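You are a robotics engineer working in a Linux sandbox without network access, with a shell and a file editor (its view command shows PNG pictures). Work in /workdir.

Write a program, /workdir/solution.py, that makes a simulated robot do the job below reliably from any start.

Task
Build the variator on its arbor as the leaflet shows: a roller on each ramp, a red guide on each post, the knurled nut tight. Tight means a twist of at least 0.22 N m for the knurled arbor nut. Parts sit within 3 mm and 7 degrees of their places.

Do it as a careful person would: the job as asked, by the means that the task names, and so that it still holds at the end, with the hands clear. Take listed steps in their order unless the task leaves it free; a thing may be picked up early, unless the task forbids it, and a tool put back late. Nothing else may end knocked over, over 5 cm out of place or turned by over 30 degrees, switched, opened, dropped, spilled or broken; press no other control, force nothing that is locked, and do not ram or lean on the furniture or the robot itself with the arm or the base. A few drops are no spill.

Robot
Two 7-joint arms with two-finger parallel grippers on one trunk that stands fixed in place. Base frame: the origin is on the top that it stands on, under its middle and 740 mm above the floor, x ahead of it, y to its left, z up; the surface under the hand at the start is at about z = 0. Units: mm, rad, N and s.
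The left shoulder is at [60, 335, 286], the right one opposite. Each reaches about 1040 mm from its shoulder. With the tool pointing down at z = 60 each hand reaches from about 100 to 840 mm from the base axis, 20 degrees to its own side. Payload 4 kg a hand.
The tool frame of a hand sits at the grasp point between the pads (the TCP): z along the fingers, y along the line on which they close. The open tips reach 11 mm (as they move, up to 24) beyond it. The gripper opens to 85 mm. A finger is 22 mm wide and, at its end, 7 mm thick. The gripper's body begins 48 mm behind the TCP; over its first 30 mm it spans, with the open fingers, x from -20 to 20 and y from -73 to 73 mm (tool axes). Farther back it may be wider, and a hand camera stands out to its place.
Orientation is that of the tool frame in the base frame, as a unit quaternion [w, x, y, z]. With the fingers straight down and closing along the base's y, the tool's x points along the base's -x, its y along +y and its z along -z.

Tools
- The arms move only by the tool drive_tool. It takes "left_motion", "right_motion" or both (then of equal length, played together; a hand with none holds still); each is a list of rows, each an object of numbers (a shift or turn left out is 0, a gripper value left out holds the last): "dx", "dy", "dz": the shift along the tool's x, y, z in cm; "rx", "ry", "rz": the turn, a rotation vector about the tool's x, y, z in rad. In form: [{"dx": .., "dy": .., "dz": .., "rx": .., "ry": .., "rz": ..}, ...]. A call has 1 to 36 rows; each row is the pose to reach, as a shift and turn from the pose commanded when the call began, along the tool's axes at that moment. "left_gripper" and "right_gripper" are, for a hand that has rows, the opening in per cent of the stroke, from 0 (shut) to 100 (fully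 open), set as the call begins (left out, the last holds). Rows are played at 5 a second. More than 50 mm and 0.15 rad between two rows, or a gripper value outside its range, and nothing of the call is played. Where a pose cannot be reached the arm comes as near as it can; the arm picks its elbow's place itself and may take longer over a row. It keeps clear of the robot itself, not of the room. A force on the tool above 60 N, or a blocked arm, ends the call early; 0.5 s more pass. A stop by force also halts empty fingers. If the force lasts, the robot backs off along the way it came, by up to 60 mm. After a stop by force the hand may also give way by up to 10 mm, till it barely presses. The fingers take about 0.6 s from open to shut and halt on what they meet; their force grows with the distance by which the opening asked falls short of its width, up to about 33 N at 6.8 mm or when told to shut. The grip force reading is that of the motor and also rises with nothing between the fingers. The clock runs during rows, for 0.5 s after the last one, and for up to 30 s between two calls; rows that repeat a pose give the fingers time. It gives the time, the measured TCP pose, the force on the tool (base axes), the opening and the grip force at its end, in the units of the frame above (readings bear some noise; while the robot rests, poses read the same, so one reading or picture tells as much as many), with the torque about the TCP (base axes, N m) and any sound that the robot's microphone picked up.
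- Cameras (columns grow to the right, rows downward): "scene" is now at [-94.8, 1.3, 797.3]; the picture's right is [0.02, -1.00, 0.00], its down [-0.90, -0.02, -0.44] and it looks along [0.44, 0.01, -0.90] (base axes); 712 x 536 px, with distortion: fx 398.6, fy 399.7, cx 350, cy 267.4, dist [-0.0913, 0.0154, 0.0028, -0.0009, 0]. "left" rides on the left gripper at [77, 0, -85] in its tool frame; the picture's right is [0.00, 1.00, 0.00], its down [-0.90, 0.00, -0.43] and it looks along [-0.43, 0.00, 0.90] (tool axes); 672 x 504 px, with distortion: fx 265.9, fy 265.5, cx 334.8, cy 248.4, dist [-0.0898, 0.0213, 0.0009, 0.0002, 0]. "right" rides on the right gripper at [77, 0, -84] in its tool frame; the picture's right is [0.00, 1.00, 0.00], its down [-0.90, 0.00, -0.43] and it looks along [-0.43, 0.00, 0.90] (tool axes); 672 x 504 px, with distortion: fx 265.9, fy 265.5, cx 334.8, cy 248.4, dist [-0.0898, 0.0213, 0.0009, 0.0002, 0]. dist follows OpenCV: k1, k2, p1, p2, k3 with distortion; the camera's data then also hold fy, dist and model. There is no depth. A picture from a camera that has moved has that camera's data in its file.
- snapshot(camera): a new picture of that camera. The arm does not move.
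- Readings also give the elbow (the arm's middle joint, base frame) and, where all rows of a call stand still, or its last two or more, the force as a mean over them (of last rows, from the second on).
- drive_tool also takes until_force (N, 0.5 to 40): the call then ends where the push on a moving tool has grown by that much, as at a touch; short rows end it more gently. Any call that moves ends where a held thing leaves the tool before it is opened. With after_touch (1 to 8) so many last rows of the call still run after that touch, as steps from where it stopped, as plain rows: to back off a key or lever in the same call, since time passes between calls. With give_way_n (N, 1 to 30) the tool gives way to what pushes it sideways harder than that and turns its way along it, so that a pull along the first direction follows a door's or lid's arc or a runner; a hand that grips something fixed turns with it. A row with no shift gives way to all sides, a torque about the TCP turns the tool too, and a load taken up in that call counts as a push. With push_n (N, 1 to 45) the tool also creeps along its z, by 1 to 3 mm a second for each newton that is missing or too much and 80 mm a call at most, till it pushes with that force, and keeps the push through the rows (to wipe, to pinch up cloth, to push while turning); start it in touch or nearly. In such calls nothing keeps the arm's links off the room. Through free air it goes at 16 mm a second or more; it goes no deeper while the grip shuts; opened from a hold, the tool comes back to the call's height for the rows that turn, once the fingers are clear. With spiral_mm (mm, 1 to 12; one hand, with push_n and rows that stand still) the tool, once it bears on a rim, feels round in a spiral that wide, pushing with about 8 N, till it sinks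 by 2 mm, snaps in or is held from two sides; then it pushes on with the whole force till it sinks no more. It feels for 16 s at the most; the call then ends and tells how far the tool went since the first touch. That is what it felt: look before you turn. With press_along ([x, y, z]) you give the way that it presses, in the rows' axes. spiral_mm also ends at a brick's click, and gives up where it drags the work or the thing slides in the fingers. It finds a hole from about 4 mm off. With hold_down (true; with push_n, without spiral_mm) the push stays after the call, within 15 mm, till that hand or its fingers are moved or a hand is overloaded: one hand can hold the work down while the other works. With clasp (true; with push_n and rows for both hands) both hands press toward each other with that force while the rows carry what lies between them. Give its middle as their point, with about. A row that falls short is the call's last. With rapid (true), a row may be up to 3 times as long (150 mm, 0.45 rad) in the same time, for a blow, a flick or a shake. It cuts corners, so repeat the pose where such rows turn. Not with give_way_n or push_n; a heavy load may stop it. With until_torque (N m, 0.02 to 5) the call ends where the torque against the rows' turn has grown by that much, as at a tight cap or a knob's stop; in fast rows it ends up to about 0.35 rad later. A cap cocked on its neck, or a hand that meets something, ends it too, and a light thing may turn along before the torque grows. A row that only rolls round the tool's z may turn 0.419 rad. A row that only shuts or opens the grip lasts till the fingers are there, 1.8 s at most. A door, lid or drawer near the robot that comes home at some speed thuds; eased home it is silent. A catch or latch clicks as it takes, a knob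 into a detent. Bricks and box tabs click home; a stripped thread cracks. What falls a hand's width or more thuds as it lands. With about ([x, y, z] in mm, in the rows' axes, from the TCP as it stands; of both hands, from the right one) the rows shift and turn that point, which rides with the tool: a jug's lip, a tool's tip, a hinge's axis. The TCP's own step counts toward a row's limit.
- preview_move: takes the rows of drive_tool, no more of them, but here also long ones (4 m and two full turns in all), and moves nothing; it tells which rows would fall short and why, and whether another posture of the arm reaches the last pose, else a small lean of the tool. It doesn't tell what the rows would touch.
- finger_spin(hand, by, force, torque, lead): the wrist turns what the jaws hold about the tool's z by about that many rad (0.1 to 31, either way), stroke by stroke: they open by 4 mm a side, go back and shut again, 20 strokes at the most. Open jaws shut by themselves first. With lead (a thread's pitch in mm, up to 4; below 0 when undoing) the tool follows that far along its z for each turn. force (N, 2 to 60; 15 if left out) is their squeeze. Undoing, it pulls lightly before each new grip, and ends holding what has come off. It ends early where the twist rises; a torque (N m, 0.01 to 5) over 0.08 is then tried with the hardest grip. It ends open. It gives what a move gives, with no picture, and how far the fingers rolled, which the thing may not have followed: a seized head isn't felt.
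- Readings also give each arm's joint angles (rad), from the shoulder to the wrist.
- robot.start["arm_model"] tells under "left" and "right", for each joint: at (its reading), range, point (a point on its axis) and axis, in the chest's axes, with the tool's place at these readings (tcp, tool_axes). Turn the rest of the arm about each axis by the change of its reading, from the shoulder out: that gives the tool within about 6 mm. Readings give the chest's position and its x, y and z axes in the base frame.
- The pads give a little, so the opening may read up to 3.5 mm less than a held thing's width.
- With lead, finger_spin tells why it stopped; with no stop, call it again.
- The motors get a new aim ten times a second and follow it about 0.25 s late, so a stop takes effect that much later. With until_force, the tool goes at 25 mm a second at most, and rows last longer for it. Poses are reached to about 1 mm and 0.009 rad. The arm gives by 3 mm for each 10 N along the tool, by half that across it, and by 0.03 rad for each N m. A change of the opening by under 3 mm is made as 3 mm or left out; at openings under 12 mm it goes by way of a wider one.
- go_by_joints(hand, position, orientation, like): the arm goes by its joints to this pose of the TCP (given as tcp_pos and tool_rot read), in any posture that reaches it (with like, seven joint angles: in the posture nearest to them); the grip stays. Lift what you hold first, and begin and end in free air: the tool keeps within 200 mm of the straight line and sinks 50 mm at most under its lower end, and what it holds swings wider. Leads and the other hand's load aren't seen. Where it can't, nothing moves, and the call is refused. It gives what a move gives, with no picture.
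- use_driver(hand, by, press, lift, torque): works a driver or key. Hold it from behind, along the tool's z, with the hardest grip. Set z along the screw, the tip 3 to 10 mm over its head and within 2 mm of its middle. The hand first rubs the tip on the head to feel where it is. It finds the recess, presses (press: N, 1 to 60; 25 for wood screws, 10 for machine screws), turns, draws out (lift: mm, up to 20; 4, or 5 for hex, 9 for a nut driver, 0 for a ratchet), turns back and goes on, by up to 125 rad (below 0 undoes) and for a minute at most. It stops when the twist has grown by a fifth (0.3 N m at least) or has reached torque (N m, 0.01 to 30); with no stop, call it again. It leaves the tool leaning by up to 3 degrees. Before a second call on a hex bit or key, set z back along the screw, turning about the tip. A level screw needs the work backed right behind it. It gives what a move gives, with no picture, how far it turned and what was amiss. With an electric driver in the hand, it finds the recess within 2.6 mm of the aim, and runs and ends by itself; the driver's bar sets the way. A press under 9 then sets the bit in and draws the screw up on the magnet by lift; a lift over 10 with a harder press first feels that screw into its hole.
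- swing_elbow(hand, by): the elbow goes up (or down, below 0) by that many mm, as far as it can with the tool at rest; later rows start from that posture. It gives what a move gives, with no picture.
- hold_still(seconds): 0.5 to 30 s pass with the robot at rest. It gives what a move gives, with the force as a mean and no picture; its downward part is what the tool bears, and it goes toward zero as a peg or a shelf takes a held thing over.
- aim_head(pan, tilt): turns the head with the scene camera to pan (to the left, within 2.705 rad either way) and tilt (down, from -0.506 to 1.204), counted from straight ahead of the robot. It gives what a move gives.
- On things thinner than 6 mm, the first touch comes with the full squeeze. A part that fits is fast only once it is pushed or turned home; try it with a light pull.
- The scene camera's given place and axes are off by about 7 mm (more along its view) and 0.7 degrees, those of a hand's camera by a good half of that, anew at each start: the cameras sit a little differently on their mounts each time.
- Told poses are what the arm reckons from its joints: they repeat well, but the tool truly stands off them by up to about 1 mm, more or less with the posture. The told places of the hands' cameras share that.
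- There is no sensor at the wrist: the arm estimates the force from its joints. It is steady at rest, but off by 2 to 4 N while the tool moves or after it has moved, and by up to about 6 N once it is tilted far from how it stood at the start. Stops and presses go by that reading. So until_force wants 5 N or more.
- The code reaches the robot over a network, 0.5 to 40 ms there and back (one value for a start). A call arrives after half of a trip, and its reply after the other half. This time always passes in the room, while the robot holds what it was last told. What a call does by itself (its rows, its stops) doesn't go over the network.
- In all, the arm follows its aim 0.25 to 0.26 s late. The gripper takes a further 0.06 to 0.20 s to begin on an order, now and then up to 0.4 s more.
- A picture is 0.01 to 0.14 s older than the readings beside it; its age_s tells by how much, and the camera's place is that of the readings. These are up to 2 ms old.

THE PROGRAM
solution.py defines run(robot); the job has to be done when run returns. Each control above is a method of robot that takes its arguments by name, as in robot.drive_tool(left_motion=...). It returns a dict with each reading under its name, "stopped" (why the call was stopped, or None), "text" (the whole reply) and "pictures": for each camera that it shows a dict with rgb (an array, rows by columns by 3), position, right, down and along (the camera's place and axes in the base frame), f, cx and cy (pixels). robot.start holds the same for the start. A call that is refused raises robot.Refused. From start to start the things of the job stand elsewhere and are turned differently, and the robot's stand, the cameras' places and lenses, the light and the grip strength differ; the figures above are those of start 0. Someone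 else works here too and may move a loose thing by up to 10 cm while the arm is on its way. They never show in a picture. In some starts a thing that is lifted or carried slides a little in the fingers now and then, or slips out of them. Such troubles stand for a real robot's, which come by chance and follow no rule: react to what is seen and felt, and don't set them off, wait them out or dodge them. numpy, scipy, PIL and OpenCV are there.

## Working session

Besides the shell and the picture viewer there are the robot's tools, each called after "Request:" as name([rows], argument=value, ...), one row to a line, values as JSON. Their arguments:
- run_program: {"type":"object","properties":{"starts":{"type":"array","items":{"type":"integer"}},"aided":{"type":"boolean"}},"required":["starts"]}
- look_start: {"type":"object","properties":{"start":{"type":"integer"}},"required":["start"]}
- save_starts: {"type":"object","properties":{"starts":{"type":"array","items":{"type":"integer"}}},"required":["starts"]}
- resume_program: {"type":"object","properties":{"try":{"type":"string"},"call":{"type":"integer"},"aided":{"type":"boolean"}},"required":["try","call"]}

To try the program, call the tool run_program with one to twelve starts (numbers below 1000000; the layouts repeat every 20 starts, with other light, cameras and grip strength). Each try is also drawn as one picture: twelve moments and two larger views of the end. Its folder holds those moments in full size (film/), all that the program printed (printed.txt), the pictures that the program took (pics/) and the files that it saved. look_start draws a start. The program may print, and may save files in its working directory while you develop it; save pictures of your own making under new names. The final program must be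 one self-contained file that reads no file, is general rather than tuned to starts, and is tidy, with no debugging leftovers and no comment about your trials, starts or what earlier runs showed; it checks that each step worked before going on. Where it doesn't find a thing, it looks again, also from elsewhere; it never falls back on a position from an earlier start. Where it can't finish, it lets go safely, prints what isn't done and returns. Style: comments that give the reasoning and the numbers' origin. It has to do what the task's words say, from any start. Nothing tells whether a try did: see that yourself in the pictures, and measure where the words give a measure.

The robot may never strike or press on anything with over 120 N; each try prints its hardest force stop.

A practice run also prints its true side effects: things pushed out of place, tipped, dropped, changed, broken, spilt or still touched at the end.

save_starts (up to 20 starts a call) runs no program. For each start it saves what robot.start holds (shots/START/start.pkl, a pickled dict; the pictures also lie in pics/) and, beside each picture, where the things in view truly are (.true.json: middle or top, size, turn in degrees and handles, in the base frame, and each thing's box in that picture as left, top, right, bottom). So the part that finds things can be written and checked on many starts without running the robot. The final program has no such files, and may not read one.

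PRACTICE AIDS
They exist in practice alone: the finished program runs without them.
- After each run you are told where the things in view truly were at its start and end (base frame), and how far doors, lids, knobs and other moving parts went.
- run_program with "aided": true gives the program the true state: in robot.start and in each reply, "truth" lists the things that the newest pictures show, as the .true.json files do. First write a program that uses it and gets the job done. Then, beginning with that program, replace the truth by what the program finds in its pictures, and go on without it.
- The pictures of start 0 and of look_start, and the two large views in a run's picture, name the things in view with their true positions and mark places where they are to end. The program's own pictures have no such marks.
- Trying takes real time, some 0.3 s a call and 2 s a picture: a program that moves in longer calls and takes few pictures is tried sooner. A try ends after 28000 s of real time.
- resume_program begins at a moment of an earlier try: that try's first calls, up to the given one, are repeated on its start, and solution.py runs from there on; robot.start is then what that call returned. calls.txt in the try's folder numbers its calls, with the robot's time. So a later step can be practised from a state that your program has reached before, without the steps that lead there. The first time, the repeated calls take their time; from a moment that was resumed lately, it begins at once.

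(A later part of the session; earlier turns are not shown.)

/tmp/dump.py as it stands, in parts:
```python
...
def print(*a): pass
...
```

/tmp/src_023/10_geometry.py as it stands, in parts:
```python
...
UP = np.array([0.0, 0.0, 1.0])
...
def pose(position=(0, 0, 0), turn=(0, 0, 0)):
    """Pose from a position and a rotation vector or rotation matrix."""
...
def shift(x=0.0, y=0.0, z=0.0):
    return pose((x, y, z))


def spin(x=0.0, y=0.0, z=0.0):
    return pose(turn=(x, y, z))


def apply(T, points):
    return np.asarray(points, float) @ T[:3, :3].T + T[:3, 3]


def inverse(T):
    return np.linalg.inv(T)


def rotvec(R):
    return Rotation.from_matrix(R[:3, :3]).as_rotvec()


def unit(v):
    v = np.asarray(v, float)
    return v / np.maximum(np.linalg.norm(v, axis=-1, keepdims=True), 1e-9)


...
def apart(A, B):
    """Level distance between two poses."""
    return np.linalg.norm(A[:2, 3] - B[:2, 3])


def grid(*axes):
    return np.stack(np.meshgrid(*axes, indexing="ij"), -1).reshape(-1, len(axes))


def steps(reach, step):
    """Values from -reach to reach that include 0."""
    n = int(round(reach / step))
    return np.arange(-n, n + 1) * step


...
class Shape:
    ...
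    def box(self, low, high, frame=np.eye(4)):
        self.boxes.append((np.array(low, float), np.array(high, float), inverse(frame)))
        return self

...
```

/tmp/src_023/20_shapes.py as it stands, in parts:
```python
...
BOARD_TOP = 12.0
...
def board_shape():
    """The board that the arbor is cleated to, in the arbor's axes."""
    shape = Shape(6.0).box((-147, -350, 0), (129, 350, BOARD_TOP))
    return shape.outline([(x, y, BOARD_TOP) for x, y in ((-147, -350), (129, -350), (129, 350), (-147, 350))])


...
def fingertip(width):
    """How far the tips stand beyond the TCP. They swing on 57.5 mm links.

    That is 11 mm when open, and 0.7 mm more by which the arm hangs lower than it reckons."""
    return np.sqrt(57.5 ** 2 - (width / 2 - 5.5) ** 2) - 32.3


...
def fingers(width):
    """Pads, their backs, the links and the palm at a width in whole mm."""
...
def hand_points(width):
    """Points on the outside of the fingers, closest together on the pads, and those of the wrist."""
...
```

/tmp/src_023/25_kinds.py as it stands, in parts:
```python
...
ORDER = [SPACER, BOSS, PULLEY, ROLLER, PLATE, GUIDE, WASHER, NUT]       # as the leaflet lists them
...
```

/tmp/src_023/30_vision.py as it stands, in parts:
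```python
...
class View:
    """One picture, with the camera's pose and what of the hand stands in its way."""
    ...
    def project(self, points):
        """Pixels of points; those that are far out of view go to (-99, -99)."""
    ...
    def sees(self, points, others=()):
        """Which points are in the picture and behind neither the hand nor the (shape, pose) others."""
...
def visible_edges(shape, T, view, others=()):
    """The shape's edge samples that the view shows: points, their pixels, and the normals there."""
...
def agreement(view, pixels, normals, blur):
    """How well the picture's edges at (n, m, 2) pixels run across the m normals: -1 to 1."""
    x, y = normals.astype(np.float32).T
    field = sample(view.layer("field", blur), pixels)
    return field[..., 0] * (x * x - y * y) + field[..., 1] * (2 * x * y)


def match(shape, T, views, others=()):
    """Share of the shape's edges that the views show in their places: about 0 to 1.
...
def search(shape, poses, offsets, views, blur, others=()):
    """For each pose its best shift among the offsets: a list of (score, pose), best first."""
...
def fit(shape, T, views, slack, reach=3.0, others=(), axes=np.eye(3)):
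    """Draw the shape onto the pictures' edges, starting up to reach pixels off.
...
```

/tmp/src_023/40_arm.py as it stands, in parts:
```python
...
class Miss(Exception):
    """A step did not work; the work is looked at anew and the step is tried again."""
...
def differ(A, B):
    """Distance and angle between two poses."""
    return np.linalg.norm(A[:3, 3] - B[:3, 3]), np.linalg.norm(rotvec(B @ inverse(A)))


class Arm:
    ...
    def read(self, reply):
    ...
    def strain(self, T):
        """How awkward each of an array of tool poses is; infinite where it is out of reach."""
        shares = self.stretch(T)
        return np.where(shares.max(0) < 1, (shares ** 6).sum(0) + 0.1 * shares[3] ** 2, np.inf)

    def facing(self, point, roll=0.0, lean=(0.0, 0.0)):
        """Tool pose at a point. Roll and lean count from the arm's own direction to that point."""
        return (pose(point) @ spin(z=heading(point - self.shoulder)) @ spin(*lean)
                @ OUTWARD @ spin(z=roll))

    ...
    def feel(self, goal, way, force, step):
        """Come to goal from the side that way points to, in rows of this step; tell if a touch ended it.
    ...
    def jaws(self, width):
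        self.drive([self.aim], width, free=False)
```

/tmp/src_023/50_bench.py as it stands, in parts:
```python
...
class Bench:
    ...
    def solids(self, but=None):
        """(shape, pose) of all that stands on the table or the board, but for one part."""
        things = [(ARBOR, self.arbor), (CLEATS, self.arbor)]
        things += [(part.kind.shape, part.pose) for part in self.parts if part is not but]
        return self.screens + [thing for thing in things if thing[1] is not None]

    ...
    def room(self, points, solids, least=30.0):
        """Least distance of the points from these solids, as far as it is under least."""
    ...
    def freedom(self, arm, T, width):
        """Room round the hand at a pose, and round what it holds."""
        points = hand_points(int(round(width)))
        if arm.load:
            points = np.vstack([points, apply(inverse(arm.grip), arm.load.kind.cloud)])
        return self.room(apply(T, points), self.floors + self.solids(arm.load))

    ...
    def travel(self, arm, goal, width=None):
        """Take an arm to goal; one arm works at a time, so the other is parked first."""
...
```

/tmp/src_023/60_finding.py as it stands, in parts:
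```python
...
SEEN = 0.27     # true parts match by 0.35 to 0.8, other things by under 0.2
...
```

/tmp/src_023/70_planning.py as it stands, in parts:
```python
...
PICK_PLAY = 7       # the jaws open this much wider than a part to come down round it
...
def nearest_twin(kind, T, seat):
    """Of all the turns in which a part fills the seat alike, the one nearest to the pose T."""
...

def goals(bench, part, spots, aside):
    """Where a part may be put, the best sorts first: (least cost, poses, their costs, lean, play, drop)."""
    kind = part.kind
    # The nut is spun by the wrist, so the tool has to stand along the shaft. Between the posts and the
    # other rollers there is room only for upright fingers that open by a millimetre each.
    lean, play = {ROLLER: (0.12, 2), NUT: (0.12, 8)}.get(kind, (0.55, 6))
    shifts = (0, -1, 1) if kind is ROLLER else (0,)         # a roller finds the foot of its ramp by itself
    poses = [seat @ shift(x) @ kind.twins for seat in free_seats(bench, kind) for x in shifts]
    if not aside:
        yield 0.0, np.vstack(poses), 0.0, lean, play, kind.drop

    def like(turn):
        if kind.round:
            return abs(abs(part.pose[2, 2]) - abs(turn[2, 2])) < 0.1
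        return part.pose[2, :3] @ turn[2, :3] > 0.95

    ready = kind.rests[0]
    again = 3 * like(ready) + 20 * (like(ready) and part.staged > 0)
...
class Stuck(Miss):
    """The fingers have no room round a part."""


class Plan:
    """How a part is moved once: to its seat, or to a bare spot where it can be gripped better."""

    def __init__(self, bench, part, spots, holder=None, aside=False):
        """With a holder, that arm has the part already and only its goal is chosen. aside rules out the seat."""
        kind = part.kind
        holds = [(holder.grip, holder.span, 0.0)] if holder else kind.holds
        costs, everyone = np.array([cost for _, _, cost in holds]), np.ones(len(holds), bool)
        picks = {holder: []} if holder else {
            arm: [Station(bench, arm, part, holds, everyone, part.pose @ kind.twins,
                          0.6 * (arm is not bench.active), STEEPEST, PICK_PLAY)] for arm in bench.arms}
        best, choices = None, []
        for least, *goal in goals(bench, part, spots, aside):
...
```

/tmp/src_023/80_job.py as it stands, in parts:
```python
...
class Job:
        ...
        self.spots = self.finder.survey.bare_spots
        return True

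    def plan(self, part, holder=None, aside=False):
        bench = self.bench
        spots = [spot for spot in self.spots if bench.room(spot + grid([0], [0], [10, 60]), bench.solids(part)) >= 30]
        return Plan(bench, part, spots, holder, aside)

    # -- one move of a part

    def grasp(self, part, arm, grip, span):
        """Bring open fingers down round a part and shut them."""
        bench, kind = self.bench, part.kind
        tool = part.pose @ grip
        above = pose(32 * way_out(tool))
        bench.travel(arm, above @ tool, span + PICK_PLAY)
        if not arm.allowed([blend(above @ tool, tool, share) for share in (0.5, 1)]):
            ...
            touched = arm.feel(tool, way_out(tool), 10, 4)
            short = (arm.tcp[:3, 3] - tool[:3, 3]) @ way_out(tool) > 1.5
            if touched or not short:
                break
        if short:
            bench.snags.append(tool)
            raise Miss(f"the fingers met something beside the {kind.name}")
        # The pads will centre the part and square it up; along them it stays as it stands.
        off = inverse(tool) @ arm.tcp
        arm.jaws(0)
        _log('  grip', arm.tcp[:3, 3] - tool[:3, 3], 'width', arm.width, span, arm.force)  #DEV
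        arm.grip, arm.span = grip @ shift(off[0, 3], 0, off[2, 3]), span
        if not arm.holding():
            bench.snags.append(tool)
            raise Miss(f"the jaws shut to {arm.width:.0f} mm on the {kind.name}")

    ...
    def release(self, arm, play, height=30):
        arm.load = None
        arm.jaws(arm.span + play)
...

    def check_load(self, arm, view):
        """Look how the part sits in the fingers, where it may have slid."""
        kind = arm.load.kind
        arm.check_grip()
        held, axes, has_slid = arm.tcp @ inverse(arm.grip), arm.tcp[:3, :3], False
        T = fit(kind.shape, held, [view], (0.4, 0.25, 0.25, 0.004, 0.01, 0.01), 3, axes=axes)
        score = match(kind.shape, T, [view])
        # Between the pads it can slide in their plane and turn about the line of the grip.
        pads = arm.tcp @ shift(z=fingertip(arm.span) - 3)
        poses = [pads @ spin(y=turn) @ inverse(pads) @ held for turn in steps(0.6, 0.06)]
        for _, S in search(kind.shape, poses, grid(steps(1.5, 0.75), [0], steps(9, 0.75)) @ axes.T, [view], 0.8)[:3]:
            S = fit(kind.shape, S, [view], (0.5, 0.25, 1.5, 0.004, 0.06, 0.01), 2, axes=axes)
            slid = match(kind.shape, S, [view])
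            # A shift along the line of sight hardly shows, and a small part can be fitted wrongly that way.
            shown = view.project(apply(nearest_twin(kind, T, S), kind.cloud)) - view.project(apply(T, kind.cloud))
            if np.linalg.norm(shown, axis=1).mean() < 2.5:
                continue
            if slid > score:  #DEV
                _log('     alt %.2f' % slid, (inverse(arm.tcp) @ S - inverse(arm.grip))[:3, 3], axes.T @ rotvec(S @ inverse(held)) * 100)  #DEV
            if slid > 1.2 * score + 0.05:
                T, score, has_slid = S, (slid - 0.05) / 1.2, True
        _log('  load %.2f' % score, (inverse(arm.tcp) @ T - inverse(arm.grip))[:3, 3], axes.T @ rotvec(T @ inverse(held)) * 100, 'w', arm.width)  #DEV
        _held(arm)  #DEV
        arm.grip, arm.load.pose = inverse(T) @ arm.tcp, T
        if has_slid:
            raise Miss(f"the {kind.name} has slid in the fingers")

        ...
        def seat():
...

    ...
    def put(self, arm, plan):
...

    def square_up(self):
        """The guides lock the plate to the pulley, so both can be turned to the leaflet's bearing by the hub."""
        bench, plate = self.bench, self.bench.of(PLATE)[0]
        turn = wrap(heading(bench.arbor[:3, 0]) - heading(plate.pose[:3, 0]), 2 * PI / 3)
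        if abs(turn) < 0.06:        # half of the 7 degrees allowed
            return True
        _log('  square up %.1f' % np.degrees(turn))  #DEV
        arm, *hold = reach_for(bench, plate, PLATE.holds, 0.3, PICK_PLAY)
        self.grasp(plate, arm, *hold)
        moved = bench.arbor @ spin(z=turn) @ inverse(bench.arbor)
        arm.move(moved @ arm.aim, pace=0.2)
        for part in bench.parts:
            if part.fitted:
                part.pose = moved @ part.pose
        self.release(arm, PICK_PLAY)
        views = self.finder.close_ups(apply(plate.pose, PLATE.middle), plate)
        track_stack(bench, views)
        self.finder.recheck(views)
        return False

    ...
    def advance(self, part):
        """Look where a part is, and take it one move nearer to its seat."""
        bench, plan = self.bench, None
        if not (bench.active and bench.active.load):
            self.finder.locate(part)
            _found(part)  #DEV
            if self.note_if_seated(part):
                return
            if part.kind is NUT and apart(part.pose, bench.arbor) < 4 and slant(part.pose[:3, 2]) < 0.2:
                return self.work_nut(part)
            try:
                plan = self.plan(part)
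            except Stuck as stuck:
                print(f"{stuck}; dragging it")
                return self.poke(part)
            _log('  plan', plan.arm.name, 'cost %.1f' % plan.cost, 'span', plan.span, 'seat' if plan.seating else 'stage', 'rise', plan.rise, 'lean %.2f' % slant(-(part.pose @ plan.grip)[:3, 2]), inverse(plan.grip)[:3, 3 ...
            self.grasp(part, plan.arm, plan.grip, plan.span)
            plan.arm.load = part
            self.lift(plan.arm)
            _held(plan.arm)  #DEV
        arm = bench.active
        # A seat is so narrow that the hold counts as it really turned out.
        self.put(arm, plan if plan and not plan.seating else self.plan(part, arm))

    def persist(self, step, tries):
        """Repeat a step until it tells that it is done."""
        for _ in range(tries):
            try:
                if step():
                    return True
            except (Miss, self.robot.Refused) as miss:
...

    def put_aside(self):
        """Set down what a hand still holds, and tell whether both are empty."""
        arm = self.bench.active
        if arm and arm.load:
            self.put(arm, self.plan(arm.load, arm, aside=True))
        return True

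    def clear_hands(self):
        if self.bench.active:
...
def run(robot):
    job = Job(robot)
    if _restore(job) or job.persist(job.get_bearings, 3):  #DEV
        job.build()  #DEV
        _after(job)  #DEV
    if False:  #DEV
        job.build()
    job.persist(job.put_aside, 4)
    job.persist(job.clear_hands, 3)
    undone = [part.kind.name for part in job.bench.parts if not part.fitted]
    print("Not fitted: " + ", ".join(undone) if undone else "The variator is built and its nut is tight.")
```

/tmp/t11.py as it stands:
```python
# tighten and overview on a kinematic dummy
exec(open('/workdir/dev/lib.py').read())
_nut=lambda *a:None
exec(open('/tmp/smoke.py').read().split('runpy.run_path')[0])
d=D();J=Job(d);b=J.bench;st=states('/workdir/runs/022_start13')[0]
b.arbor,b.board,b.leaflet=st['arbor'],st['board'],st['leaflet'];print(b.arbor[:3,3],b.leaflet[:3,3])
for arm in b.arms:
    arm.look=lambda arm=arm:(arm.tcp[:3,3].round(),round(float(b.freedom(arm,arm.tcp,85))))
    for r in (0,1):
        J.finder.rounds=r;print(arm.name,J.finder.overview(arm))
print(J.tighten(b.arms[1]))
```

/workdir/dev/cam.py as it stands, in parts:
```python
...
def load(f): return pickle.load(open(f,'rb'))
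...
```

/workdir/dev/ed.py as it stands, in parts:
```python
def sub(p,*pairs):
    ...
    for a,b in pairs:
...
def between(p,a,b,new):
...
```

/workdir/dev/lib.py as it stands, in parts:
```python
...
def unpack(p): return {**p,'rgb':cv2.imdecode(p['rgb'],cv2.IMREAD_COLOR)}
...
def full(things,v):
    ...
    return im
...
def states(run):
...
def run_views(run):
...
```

View /workdir/pics/a.png

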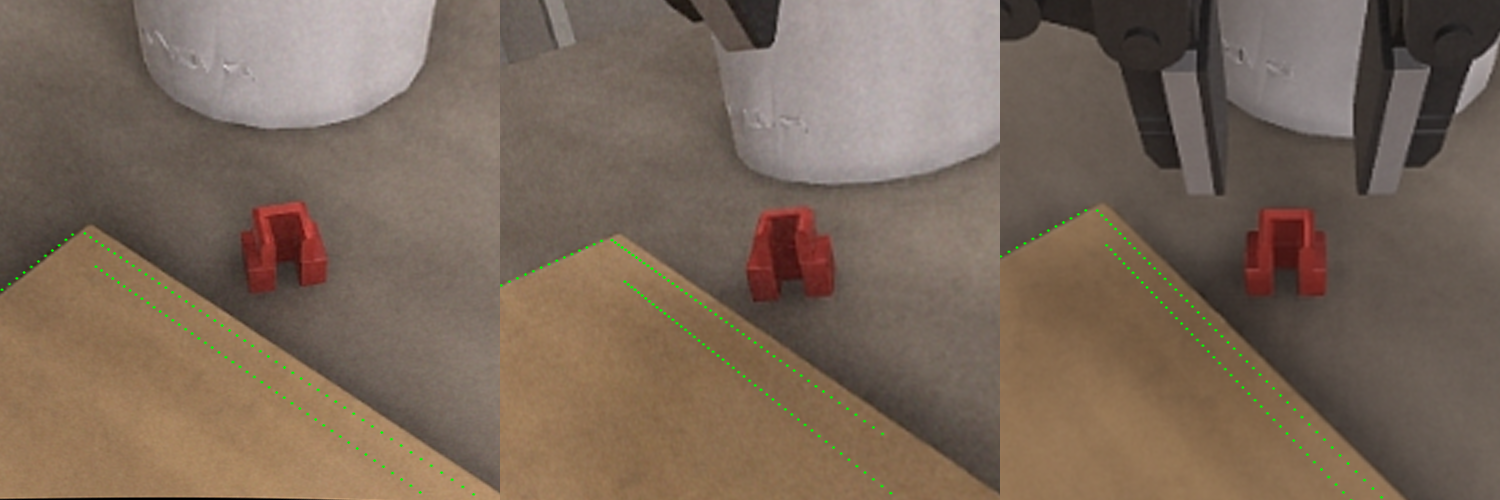

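```bash
cd /workdir && cat > /tmp/t14.py <<'EOF'
exec(open('/workdir/dev/lib.py').read())
for s in (12,7,4,15,17):
    run=f'runs/023_start{s}';V=run_views(run);st=states(run)[0];B=st['board']
    vs=[v for n,v in V.items() if n<=st['n']+150 and v.cam!='scene'];out=[]
    for a,b,ax in(((-149,-330,12),(-149,330,12),0),((130,-330,12),(130,330,12),0),((-130,-350,12),(110,-350,12),1),((-130,350,12),(110,350,12),1)):
        pts=apply(B,np.linspace(a,b,120));ds=steps(6,.25);tot=np.zeros(len(ds))
        for v in vs:
            ok=v.sees(pts)&(np.linalg.norm(pts-v.eye,axis=1)<380)
            if ok.sum()<5: continue
            p=pts[ok];px=v.project(p);nm=unit(v.project(p+.1*unit(pts[1]-pts[0]))-px)[:,::-1]*[1,-1]
            tot+=agreement(v,np.array([v.project(p+d*B[:3,ax]) for d in ds]),nm,.8).sum(1)
        out.append(a[ax]+ds[tot.argmax()])
    print(s,out,flush=True)
EOF
python /tmp/t14.py; cat /tmp/d1.txt /tmp/d2.txt
```

```text
12 [np.float64(-150.0), np.float64(129.25), np.float64(-349.75), np.float64(350.0)]
7 [np.float64(-149.75), np.float64(129.5), np.float64(-350.25), np.float64(348.75)]
4 [np.float64(-150.5), np.float64(129.25), np.float64(-350.0), np.float64(350.75)]
15 [np.float64(-149.5), np.float64(129.5), np.float64(-350.0), np.float64(349.0)]
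17 [np.float64(-149.75), np.float64(129.5), np.float64(-349.5), np.float64(350.25)]
```

```bash
cd /workdir && cat > /tmp/e.py <<'EOF'
exec(open('/workdir/dev/ed.py').read())
sub('20_shapes.py',('''.box((-147, -350, 0), (129, 350, BOARD_TOP))''','''.box((-150, -350, 0), (130, 350, BOARD_TOP))'''),
('''((-147, -350), (129, -350), (129, 350), (-147, 350))''','''((-150, -350), (130, -350), (130, 350), (-150, 350))'''))
sub('70_planning.py',
('def goals(bench, part, spots, aside):','def goals(bench, part, spots):'),
('''    if not aside:
        yield 0.0,''','''    yield 0.0,'''),
('''holder=None, aside=False):
        """With a holder, that arm has the part already and only its goal is chosen. aside rules out the seat."""''',
'''holder=None):
        """With a holder, that arm has the part already and only its goal is chosen."""'''),
('goals(bench, part, spots, aside):','goals(bench, part, spots):'),
('''    """The fingers have no room round a part."""''','''    """No hold and goal go together: the fingers lack room, or the part sits badly in them."""'''),
)
between('80_job.py','    def plan(self, part','    # -- one move','''    def free_spots(self, part):
        """The bare places that no other part has come near since."""
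        need, others = max(30, part.kind.radius + 10), self.bench.solids(part)
        return [spot for spot in self.spots if self.bench.room(spot + grid([0], [0], [10, 60]), others, need) >= need]

    def plan(self, part, holder=None):
        return Plan(self.bench, part, self.free_spots(part), holder)

''')
sub('80_job.py',
('''        off = inverse(tool) @ arm.tcp
        arm.jaws(0)
''','''        arm.jaws(0)
        off = inverse(tool) @ arm.tcp
'''),
('''        # A seat is so narrow that the hold counts as it really turned out.
        self.put(arm, plan if plan and not plan.seating else self.plan(part, arm))
''','''        try:
            # A seat is so narrow that the hold counts as it really turned out.
            plan = plan if plan and not plan.seating else self.plan(part, arm)
        except Stuck as stuck:
            print(f"{stuck}; setting it down")
            self.set_down()
        else:
            self.put(arm, plan)
'''),
('''    def put_aside(self):
        """Set down what a hand still holds, and tell whether both are empty."""
        arm = self.bench.active
        if arm and arm.load:
            self.put(arm, self.plan(arm.load, arm, aside=True))
        return True

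''',''),
('job.persist(job.put_aside, 4)','job.persist(job.set_down, 4)'),
('''    def square_up(self):''','''    def set_down(self):
        """Put what a hand holds on a bare spot, with the fingers straight down, however it sits in them."""
        bench, arm = self.bench, self.bench.active
        if not (arm and arm.load):
            return True
        part, tools = arm.load, [arm.facing(spot) for spot in self.free_spots(arm.load)]
        points = np.vstack([apply(inverse(arm.grip), part.kind.cloud), hand_points(round(arm.span))])
        tools = [T @ shift(z=-points[:, 2].max()) for T in tools]
        tools = [T for T in tools if arm.strain(T[None])[0] < 2 and bench.freedom(arm, shift(z=20) @ T, arm.span) > 18]
        if not tools:
            raise Miss(f"no place was found for the {part.kind.name}")
        tool = min(tools, key=lambda T: apart(T, arm.aim))
        self.spots = [spot for spot in self.spots if apart(pose(spot), tool) > 1]       # another one next time
        bench.travel(arm, shift(z=25) @ tool)
        arm.feel(shift(z=-2) @ tool, UP, 8, 3)
        part.pose = arm.tcp @ inverse(arm.grip)
        self.release(arm, PICK_PLAY)
        return True

    def square_up(self):'''),
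)
EOF
python /tmp/e.py; sleep 420; cat /tmp/d1.txt /tmp/d2.txt
```

```text
023_start7 17
023_start12 25
023_start13 15
023_start17 18
023_start19 19
023_start15 15
```

```bash
cd /workdir && cat > /tmp/t15.py <<'EOF'
exec(open('/workdir/dev/lib.py').read())
K={k.name:k for k in ORDER}
def old(kind,tcp,grip,span,view):
    held, axes, has_slid = tcp @ inverse(grip), tcp[:3, :3], False
    T = fit(kind.shape, held, [view], (0.4, 0.25, 0.25, 0.004, 0.01, 0.01), 3, axes=axes)
    return rest(kind,tcp,held,axes,span,view,T,-9)
def new(kind,tcp,grip,span,view):
    held, axes = tcp @ inverse(grip), tcp[:3, :3]
    starts=[held,search(kind.shape,[held],grid(steps(2,.5),steps(.5,.5),[0])@axes.T,[view],.8)[0][1]]
    a,b=[fit(kind.shape, S, [view], (0.4, 0.25, 0.25, 0.004, 0.01, 0.01), r, axes=axes) for S,r in zip(starts,(3,2))]
    T=b if match(kind.shape,b,[view])>match(kind.shape,a,[view])+.03 else a
    return rest(kind,tcp,held,axes,span,view,T,SEEN)
def rest(kind,tcp,held,axes,span,view,T,floor):
    score = match(kind.shape, T, [view]);has_slid=False
    pads = tcp @ shift(z=fingertip(span) - 3)
    poses = [pads @ spin(y=turn) @ inverse(pads) @ held for turn in steps(0.6, 0.06)]
    for _, S in search(kind.shape, poses, grid(steps(1.5, 0.75), [0], steps(9, 0.75)) @ axes.T, [view], 0.8)[:3]:
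        S = fit(kind.shape, S, [view], (0.5, 0.25, 1.5, 0.004, 0.06, 0.01), 2, axes=axes)
        slid = match(kind.shape, S, [view])
        shown = view.project(apply(nearest_twin(kind, T, S), kind.cloud)) - view.project(apply(T, kind.cloud))
        if np.linalg.norm(shown, axis=1).mean() < 2.5: continue
        if slid > max(floor,1.2 * score + 0.05): T, score, has_slid = S, (slid - 0.05) / 1.2, True
    return T,score,has_slid
E=[]
for f in sorted(glob.glob('/tmp/loads_*.pkl')):
    for d in pickle.load(open(f,'rb')):
        kind=K[d['kind']];v=View(unpack(d['pic']),d['fix'],[(fingers(int(round(d['width']))),d['tcp'])]);ax=d['tcp'][:3,:3]
        held=d['tcp']@inverse(d['grip']);c=apply(held,kind.middle)
        key={'roller':'weight'}.get(kind.name,kind.name.split()[-1]);L=[x for x in d['truth'] or [] if x['name'].split()[-1]==key]
        x=min(L,key=lambda x:np.linalg.norm(c-x['centre'])) if L else None
        tr=(np.array(x['centre'])-c)@ax if x else np.full(3,np.nan)
        res=[fn(kind,d['tcp'],d['grip'],d['span'],v) for fn in(old,new)]
        mv=[(apply(T,kind.middle)-c)@ax for T,_,_ in res]
        E.append((kind.name,tr,mv))
        if res[0][2] or res[1][2] or np.linalg.norm(mv[0]-mv[1])>.35 or res[1][1]<.3:
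            print(d['run'][4:],d['n'],kind.name,'true',tr.round(1),*['| %s %.2f %s'%(m.round(1),r[1],'SLID %.2f'%(ax.T@rotvec(r[0]@inverse(held)))[1]*r[2]) for m,r in zip(mv,res)])
for k in K:
    e=[(t,m) for n,t,m in E if n==k and np.linalg.norm(t)<4]
    if e: print(k,len(e),'rms none',np.sqrt(np.mean([t**2 for t,m in e],0)),'old',np.sqrt(np.mean([(t-m[0])**2 for t,m in e],0)),'new',np.sqrt(np.mean([(t-m[1])**2 for t,m in e],0)))
EOF
sleep 240; cat /tmp/d1.txt /tmp/d2.txt | wc -l; python /tmp/t15.py
```

```text
8
start10 137 spacer true [0.8 0.4 1.7] | [ 1.1 -0.3  2. ] 0.42 SLID 0.03 | [ 2.  -0.1  0.3] 0.51 
start10 246 roller true [-0.  -0.5  0.1] | [-0. -0.  0.] 0.13  | [-0. -0.  0.] 0.13 
start10 281 roller true [-0.7 -0.4  1.2] | [-0.1  0.   0. ] 0.14  | [ 0.  -0.4 -0.1] 0.43 
start10 316 roller true [-0.4  0.7 -0.1] | [-0.4  0.  -0.1] 0.14  | [-0.4  0.  -0.1] 0.14 
start10 322 roller true [0.2 0.7 0.3] | [-0.3  0.  -0.1] 0.04  | [-1.9 -0.4  0. ] 0.35 
start10 328 roller true [0.  0.3 0.1] | [-0.7  0.  -0.2] 0.09  | [-1.4 -0.4  0. ] 0.36 
start10 334 roller true [0.8 0.5 0.2] | [ 0.5 -0.   0.1] 0.05  | [ 0.5 -0.   0.1] 0.05 
start10 340 roller true [0.3 0.1 0.6] | [ 0.1 -0.   0. ] 0.05  | [-2.3 -0.4 -0.1] 0.31 
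start10 346 roller true [-0. -0.  0.] | [-0.2  0.  -0.1] 0.04  | [-2.2 -0.5 -0.1] 0.33 
start10 381 roller true [-0.5  0.1  0.1] | [-0.1 -0.  -0.1] 0.12  | [-0.1 -0.  -0.1] 0.12 
start10 387 roller true [ 0.1 -0.7  0.3] | [-0.2 -0.  -0.1] 0.12  | [-0.3  0.6  0. ] 0.16 
start10 542 guide true [ 1.5 -0.4  5. ] | [ 1.6 -0.   6. ] 0.34 SLID 0.03 | [ 1.6 -0.   6. ] 0.34 SLID 0.03
start10 702 guide true [-1.6 -0.5  2.6] | [ 0.4 -0.3  0.2] 0.46  | [ 0.8 -0.3  0. ] 0.50 
start12 260 roller true [ 0.1 -0.   0.6] | [0.1 0.1 0.1] 0.24  | [ 0.2 -0.4  0. ] 0.32 
start12 301 roller true [-0.1  0.5 -0.2] | [-0.3  0.  -0.1] 0.10  | [-0.3  0.  -0.1] 0.10 
start12 336 roller true [-0.5 -0.3 -0. ] | [-0.3  0.  -0. ] 0.13  | [-0.3  0.  -0. ] 0.13 
start12 371 roller true [0.7 0.1 0.4] | [ 0.3 -0.   0.1] 0.14  | [ 0.3 -0.   0.1] 0.14 
start12 377 roller true [0.1 0.1 0.3] | [-0.3  0.  -0.1] 0.12  | [-0.3  0.  -0.1] 0.12 
start12 412 roller true [-1.2  0.4  1.7] | [0.2 0.  0.1] 0.11  | [0.2 0.  0.1] 0.11 
start12 572 guide true [-2.2 -0.1 -1.2] | [-1.5  0.  -1.4] 0.45 SLID -0.17 | [-2.9 -0.  -0.2] 0.61 
start12 605 guide true [ 0.6  0.3 -0.6] | [1.  0.  2.4] 0.25 SLID 0.26 | [1.  0.  2.4] 0.25 SLID 0.26
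start12 608 guide true [-0.6  0.  -2.7] | [-0.3 -0.  -0. ] 0.18  | [-0.3 -0.  -0. ] 0.18 
start12 705 guide true [-0.6  0.2  0.1] | [-0.4 -0.3 -0.1] 0.26  | [-0.4 -0.3 -0.1] 0.26 
start12 732 guide true [-0.8 -0.2  1.6] | [0.2 0.1 0.1] 0.34  | [ 0.3 -0.6 -0. ] 0.49 
start13 216 roller true [-1.   0.3  0.1] | [-0.1  0.  -0.1] 0.14  | [-0.1  0.  -0.1] 0.14 
start13 255 roller true [ 1.1 -0.1  0.7] | [0.4 0.  0.1] 0.09  | [ 1.5 -0.5 -0.2] 0.13 
start13 290 roller true [ 0.8 -0.5 -0. ] | [0.2 0.  0.1] 0.12  | [ 1.  -0.4 -0.1] 0.20 
start13 325 roller true [0.6 0.1 0.1] | [ 0.2 -0.   0.1] 0.14  | [ 0.4 -0.6  0. ] 0.35 
start13 360 roller true [ 0.6 -0.7  0.2] | [-0.1 -0.  -0. ] 0.08  | [ 1.7 -0.  -0.1] 0.11 
start13 395 roller true [ 0.7 -0.1  0.1] | [-0.1 -0.1 -0. ] 0.35  | [-0.2  0.5  0.1] 0.41 
start15 221 roller true [-0.6  0.3  0.8] | [-0.  0.  0.] 0.14  | [-0.  0.  0.] 0.14 
start15 256 roller true [-0.1  0.1 -0.1] | [-0.2 -0.  -0. ] 0.12  | [-0.2 -0.  -0. ] 0.12 
start15 291 roller true [-0.3 -0.2 -0.5] | [ 0.1 -0.   0. ] 0.14  | [ 0.1 -0.   0. ] 0.14 
start15 396 roller true [ 0.2 -0.1 -0.4] | [-0.3  0.  -0.1] 0.27  | [-0.4 -0.5 -0. ] 0.35 
start17 216 roller true [ 0.3  0.5 -0.7] | [-0.1 -0.   0. ] 0.13  | [-0.1 -0.   0. ] 0.13 
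start17 251 roller true [-0.1  0.5  0.4] | [-0.5  0.  -0.1] 0.13  | [-0.6 -0.5  0. ] 0.34 
start17 286 roller true [-0.2  0.7  0.1] | [ 0.1 -0.  -0.1] 0.14  | [ 0.1 -0.  -0.1] 0.14 
start17 321 roller true [-0.2  0.  -0.1] | [0.1 0.  0.1] 0.14  | [ 0.6 -0.5 -0. ] 0.32 
start17 327 roller true [ 0.1 -0.2 -0.2] | [-0.1  0.  -0. ] 0.10  | [-0.1  0.  -0. ] 0.10 
start19 216 roller true [ 0.4  0.1 -0.2] | [-0.2  0.  -0.1] 0.14  | [-0.2  0.  -0.1] 0.14 
start19 251 roller true [-0.1  0.7 -0.7] | [-0.4  0.  -0.1] 0.13  | [-0.4  0.  -0.1] 0.13 
start19 286 roller true [0.6 0.3 0.1] | [-0.4  0.  -0.1] 0.14  | [-0.4  0.  -0.1] 0.14 
start19 321 roller true [ 0.   0.1 -0.4] | [ 0.1 -0.   0. ] 0.13  | [ 0.1 -0.   0. ] 0.13 
start5 216 roller true [0.4 0.3 0.1] | [ 0. -0.  0.] 0.13  | [ 0. -0.  0.] 0.13 
start5 251 roller true [ 0.9 -0.1 -0.4] | [-0.2  0.  -0.1] 0.13  | [-0.2  0.  -0.1] 0.13 
start5 286 roller true [-0.2 -0.1 -0.3] | [-0.1  0.   0. ] 0.12  | [-0.1  0.   0. ] 0.12 
start5 321 roller true [ 0.1 -0.4  1.2] | [0.3 0.  0.1] 0.09  | [0.3 0.  0.1] 0.09 
start5 479 guide true [ 0.1 -0.3 -0.5] | [-0.3 -0.3 -0.1] 0.28  | [-0.3 -0.3 -0.1] 0.28 
start7 237 roller true [0.2 0.3 0.6] | [-0.1 -0.1 -0. ] 0.28  | [-0.1  0.6 -0. ] 0.31 
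start7 272 roller true [-0.5  0.3 -0.7] | [-0.4  0.1 -0.1] 0.33  | [1.  0.  0.1] 0.39 
start7 348 roller true [0.8 0.2 0. ] | [0.2 0.1 0. ] 0.28  | [0.2 0.1 0. ] 0.28 
start7 383 roller true [ 1.1 -0.7 -0.6] | [ 0.3 -0.   0.1] 0.11  | [ 0.6 -0.5 -0.1] 0.30 
start7 389 roller true [ 0.6  0.  -0.4] | [ 0.2 -0.   0.1] 0.05  | [ 0.2 -0.   0.1] 0.05 
start7 424 roller true [ 0.9 -0.5  0.1] | [-0. -0.  0.] 0.14  | [-0. -0.  0.] 0.14 
start7 500 guide true [-0.6 -0.1 -1. ] | [-0.8 -0.2 -0.3] 0.34  | [-1.1 -0.4 -0. ] 0.37 
start7 601 guide true [ 1.1 -0.1  0. ] | [ 1.7 -0.   0.8] -0.03 SLID -0.57 | [-0.2 -0.3  0.1] -0.02 
start7 604 guide true [-0.6 -0.4 -0.6] | [ 1.9  0.  -5. ] 0.07 SLID -0.58 | [-0.3 -0.5  0. ] 0.33 
spacer 10 rms none [0.67 0.45 0.79] old [0.58 0.58 0.58] new [0.68 0.56 0.73]
drive boss 8 rms none [0.67 0.31 0.62] old [0.48 0.32 0.64] new [0.48 0.32 0.64]
pulley 8 rms none [1.15 0.19 0.44] old [0.98 0.19 0.35] new [0.98 0.19 0.35]
roller 63 rms none [0.54 0.35 0.5 ] old [0.53 0.36 0.49] new [0.78 0.44 0.5 ]
ramp plate 8 rms none [0.51 0.28 0.55] old [0.35 0.27 0.37] new [0.35 0.27 0.37]
guide 39 rms none [0.7  0.3  0.93] old [0.74 0.31 1.21] new [0.68 0.31 1.01]
washer 7 rms none [0.49 0.36 0.34] old [0.56 0.24 0.33] new [0.56 0.24 0.33]
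nut 10 rms none [0.43 0.38 0.57] old [0.67 0.32 0.48] new [0.67 0.32 0.48]
```

```bash
cd /workdir && python - <<'EOF'
s=open('/tmp/t15.py').read()
i=s.index('def new(');j=s.index('def rest(')
s=s[:i]+'''def plain(shape,T,view):
    _,px,nm=visible_edges(shape,T,view)
    return agreement(view,px[None],nm,0).sum()/(len(px)+20) if len(px) else 0
def new(kind,tcp,grip,span,view):
    held, axes = tcp @ inverse(grip), tcp[:3, :3]
    T=fit(kind.shape, held, [view], (0.4, 0.25, 0.25, 0.004, 0.01, 0.01), 3, axes=axes);score=plain(kind.shape,T,view);slid=False
    pads = tcp @ shift(z=fingertip(span) - 3)
    for turns,offsets in(([0],grid(steps(2.5,.5),[0],[0])),([0],grid(steps(2.25,.75),[0],steps(9,.75))),(steps(.6,.06),grid(steps(1.5,.75),[0],steps(9,.75)))):
        poses = [pads @ spin(y=turn) @ inverse(pads) @ held for turn in turns]
        S=search(kind.shape,poses,offsets@axes.T,[view],.8)[0][1]
        S = fit(kind.shape, S, [view], (0.5, 0.25, .25 if len(offsets)<20 else 1.5, 0.004, 0.01 if len(turns)==1 else .06, 0.01), 2, axes=axes)
        m=plain(kind.shape,S,view)
        if m>score+GAIN: T,score=S,m
    shown = view.project(apply(nearest_twin(kind, held, T), kind.cloud)) - view.project(apply(held, kind.cloud))
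    return T,score,differ(nearest_twin(kind,held,T),held)[0]>1.5 or differ(nearest_twin(kind,held,T),held)[1]>.05
GAIN=float(sys.argv[1])
'''+s[j:]
s=s.replace("or res[1][1]<.3","or res[1][1]<.2 or np.linalg.norm(tr)>2")
open('/tmp/t16.py','w').write(s)
EOF
python /tmp/t16.py 0.08
```

```text
Traceback (most recent call last):
  File "/tmp/t16.py", line 46, in <module>
    print(d['run'][4:],d['n'],kind.name,'true',tr.round(1),*['| %s %.2f %s'%(m.round(1),r[1],'SLID %.2f'%(ax.T@rotvec(r[0]@inverse(held)))[1]*r[2]) for m,r in zip(mv,res)])
                                                                                             ~~~~~~~~~~~~~~~~~~~~~~~~~~~~~~~~~~~~~~~~~~~~~~~~^~~~~
TypeError: can't multiply sequence by non-int of type 'numpy.bool'
```

```bash
cd /workdir && sed -i 's/\[1\]\*r\[2\])/[1]*int(r[2]))/' /tmp/t16.py && python /tmp/t16.py 0.08
```

```text
start10 137 spacer true [0.8 0.4 1.7] | [ 1.1 -0.3  2. ] 0.42 SLID 0.03 | [ 2.6 -0.2  0.3] 0.63 SLID 0.01
start10 211 pulley true [-2.2 -0.2  0.1] | [-0.5 -0.1 -0.2] 0.76  | [-0.5 -0.1 -0.2] 0.78 
start10 322 roller true [0.2 0.7 0.3] | [-0.3  0.  -0.1] 0.04  | [-2.1  0.   0.1] 0.35 SLID 0.00
start10 334 roller true [0.8 0.5 0.2] | [ 0.5 -0.   0.1] 0.05  | [-2.5 -0.   0. ] 0.28 SLID 0.00
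start10 340 roller true [0.3 0.1 0.6] | [ 0.1 -0.   0. ] 0.05  | [-2.5 -0.   0. ] 0.33 SLID 0.00
start10 346 roller true [-0. -0.  0.] | [-0.2  0.  -0.1] 0.04  | [-2.4 -0.   0. ] 0.31 SLID 0.00
start10 542 guide true [ 1.5 -0.4  5. ] | [ 1.6 -0.   6. ] 0.34 SLID 0.03 | [ 2.1 -0.   5.2] 0.57 SLID 0.01
start10 545 guide true [ 0.6  0.1 -1.2] | [ 0. -0. -0.] 0.43  | [ 3.6 -0.  -2.1] 0.72 SLID 0.42
start10 600 guide true [-1.7 -0.1  1.9] | [0.1 0.2 0.1] 0.69  | [0.1 0.2 0.1] 0.73 
start10 702 guide true [-1.6 -0.5  2.6] | [ 0.4 -0.3  0.2] 0.46  | [ 0.4 -0.3  0.2] 0.52 
start12 260 roller true [ 0.1 -0.   0.6] | [0.1 0.1 0.1] 0.24  | [-2.7  0.1  4.8] 0.46 SLID -0.60
start12 301 roller true [-0.1  0.5 -0.2] | [-0.3  0.  -0.1] 0.10  | [ 1.9  0.  -0. ] 0.46 SLID 0.00
start12 412 roller true [-1.2  0.4  1.7] | [0.2 0.  0.1] 0.11  | [0.2 0.  0.1] 0.41 
start12 572 guide true [-2.2 -0.1 -1.2] | [-1.5  0.  -1.4] 0.45 SLID -0.17 | [-3.1 -0.  -0.1] 0.64 SLID -0.00
start12 605 guide true [ 0.6  0.3 -0.6] | [1.  0.  2.4] 0.25 SLID 0.26 | [-1.  -0.   5.6] 0.63 SLID 0.26
start12 608 guide true [-0.6  0.  -2.7] | [-0.3 -0.  -0. ] 0.18  | [-0.3 -0.  -0. ] 0.62 
start13 360 roller true [ 0.6 -0.7  0.2] | [-0.1 -0.  -0. ] 0.08  | [ 2.   0.  -0.1] 0.44 SLID -0.00
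start17 620 nut true [0.1 0.  1.2] | [-0.4 -0.1  0.1] 0.42  | [-0.6 -0.   1. ] 0.57 SLID -0.05
start5 321 roller true [ 0.1 -0.4  1.2] | [0.3 0.  0.1] 0.09  | [ 2.2 -0.  -0. ] 0.46 SLID -0.00
start7 389 roller true [ 0.6  0.  -0.4] | [ 0.2 -0.   0.1] 0.05  | [-2.2  0.  -2.2] 0.33 SLID -0.00
start7 500 guide true [-0.6 -0.1 -1. ] | [-0.8 -0.2 -0.3] 0.34  | [-0.5  0.  -1. ] 0.53 SLID 0.58
start7 601 guide true [ 1.1 -0.1  0. ] | [ 1.7 -0.   0.8] -0.03 SLID -0.57 | [-0.1 -0.  -0. ] 0.24 
start7 604 guide true [-0.6 -0.4 -0.6] | [ 1.9  0.  -5. ] 0.07 SLID -0.58 | [ 1.9  0.  -5. ] 0.48 SLID -0.58
spacer 11 rms none [0.67 0.44 0.78] old [0.55 0.56 0.57] new [0.76 0.55 0.71]
drive boss 10 rms none [0.61 0.29 0.57] old [0.47 0.29 0.59] new [0.47 0.29 0.59]
pulley 9 rms none [1.12 0.25 0.42] old [0.93 0.33 0.39] new [0.93 0.33 0.39]
roller 69 rms none [0.55 0.35 0.5 ] old [0.53 0.36 0.48] new [1.04 0.36 0.73]
ramp plate 9 rms none [0.53 0.27 0.59] old [0.35 0.26 0.4 ] new [0.35 0.26 0.4 ]
guide 44 rms none [0.72 0.43 0.89] old [0.77 0.4  1.16] new [0.93 0.4  1.41]
washer 8 rms none [0.46 0.43 0.33] old [0.53 0.35 0.35] new [0.53 0.35 0.35]
nut 11 rms none [0.41 0.37 0.57] old [0.65 0.31 0.5 ] new [0.68 0.31 0.38]
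```

```bash
cd /workdir && python - <<'EOF'
import glob,re
for f in sorted(glob.glob('runs/0[12]*/log.txt')):
    L=open(f).read().splitlines()
    for i,l in enumerate(L):
        if 'has slid in' in l:
            ld=[x for x in L[max(0,i-3):i] if ' load ' in x];h=[x for x in L[max(0,i-2):i] if 'held' in x];nx=[x for x in L[i+1:i+8] if 'held' in x][:1]
            c=lambda s:re.sub(r'\s+',' ',s.split(']',1)[1]).replace('true-est','').replace('held','')
            print(f[5:16],l.split('PRINT the')[1][:8],*[c(x)[:62] for x in ld+h],'=>',*[c(x) for x in nx])
EOF
```

```text
017_start0/  guide h  load 0.54 [-1.91 -0.08 -0.7 ] [ -0.09 -30.29 -0.24] w 17.9    [-2.1 -0.48 -1.12] tilt 15 yaw 135.0 est tilt 0 =>    [-0.12 0.51 0.24] tilt 3 yaw 68.0 est tilt 0
020_start0/  guide h  load 0.43 [1.83 0.24 4.97] [-0.1 9.95 1.35] w 18.5    [2.07 0.26 1.36] tilt 9 yaw -132.0 est tilt 0 =>    [ 0.56 0.22 -3.09] tilt 14 yaw -131.0 est tilt 0
022_start10  spacer   load 0.42 [ 0.64 -0.13 1.89] [-0.01 6.35 0. ] w 35.1    [-0.88 0.08 3.23] tilt 0 yaw -103.0 est tilt 0 =>    [-1.3 -0.2 1.56] tilt 4 yaw -118.0 est tilt 0
023_start10  spacer   load 0.42 [ 1.11 -0.31 2. ] [ 0.06 3.45 -0.01] w 35.5    [0.83 0.36 1.73] tilt 0 yaw -97.0 est tilt 0 =>    [-0.86 -0.11 -0.15] tilt 2 yaw -112.0 est tilt 0
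023_start10  guide h  load 0.34 [ 1.61 -0.04 5.97] [-0.01 2.91 -0.39] w 16.6    [ 1.54 -0.4 4.99] tilt 89 yaw -44.0 est tilt 90 =>    [ 0.63 0.09 -1.16] tilt 90 yaw 43.0 est tilt 90
023_start12  guide h  load 0.45 [-1.55 0. -1.42] [ 0.06 -17.05 0.01] w 18.1    [-2.21 -0.07 -1.19] tilt 180 yaw 22.0 est tilt 180 =>    [-0.65 0.05 0.62] tilt 171 yaw 0.0 est tilt 180
023_start12  guide h  load 0.25 [1.01 0.02 2.44] [-0. 26.06 0.03] w 12.0    [ 0.59 0.26 -0.64] tilt 90 yaw 23.0 est tilt 90 =>    [-0.59 0.04 -2.67] tilt 105 yaw 23.0 est tilt 90
023_start7/  guide h  load -0.03 [ 1.71 -0. 0.76] [ 0.01 -57.01 0.05] w 11.9    [ 1.09 -0.14 0.03] tilt 15 yaw -180.0 est tilt 15 =>    [-0.64 -0.4 -0.58] tilt 57 yaw 158.0 est tilt 90
023_start7/  guide h  load 0.07 [ 1.9 0. -5. ] [ 0. -58.23 0.01] w 11.9    [-0.64 -0.4 -0.58] tilt 57 yaw 158.0 est tilt 90 =>
```

```bash
cd /workdir && cat > /tmp/e.py <<'EOF'
exec(open('/workdir/dev/ed.py').read())
sub('80_job.py',('''            if slid > 1.2 * score + 0.05:''','''            # One view of so few edges allows chance matches of up to 0.35.
            if slid > max(1.2 * score + 0.05, 0.42):'''))
EOF
python /tmp/e.py; python build.py rec p_job; python /tmp/names.py | grep -v "unused local" | cut -c1-200; ls pics | head -30; cat >> /tmp/t11.py <<'EOF'
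arm=b.active=b.arms[0];J.spots=st['spots']
for p,(T,f,_) in zip(b.parts,st['parts']): p.pose=T
for k in (10,2):
    arm.load=b.parts[k];arm.grip,arm.span,_=arm.load.kind.holds[7];arm.holding=lambda:True
    b.travel(arm,arm.facing(np.array([300,200,200.])));J.set_down();print(b.parts[k].pose,arm.tcp[:3,3])
EOF
python /tmp/t11.py | tail -8
```

```text
2060 lines
unused globals {'_stop'}
attrs set never read {'match'}
methods never used {'_field', '_smooth', '__init__', '__getattr__', '_clutter', '_colour'}
attrs read never set ['CELL', 'CHOICE', 'aim_head', 'as_matrix', 'as_rotvec', 'cholesky', 'clear', 'drive_tool', 'extend', 'finger_spin', 'flush', 'format_exc', 'from_matrix', 'from_quat', 'get', 'hol
long lines 18
a.png
b.png
m0.png
m1.png
m2.png
m3.png
[[ -0.99  -0.16   0.   401.05]
 [ -0.16   0.99   0.   386.35]
 [ -0.     0.    -1.    18.5 ]
 [  0.     0.     0.     1.  ]] [405.   387.    68.34]
[[  1.    -0.06   0.   522.  ]
 [  0.06   1.    -0.   360.  ]
 [ -0.     0.     1.    -2.  ]
 [  0.     0.     0.     1.  ]] [522.   360.    75.32]
```

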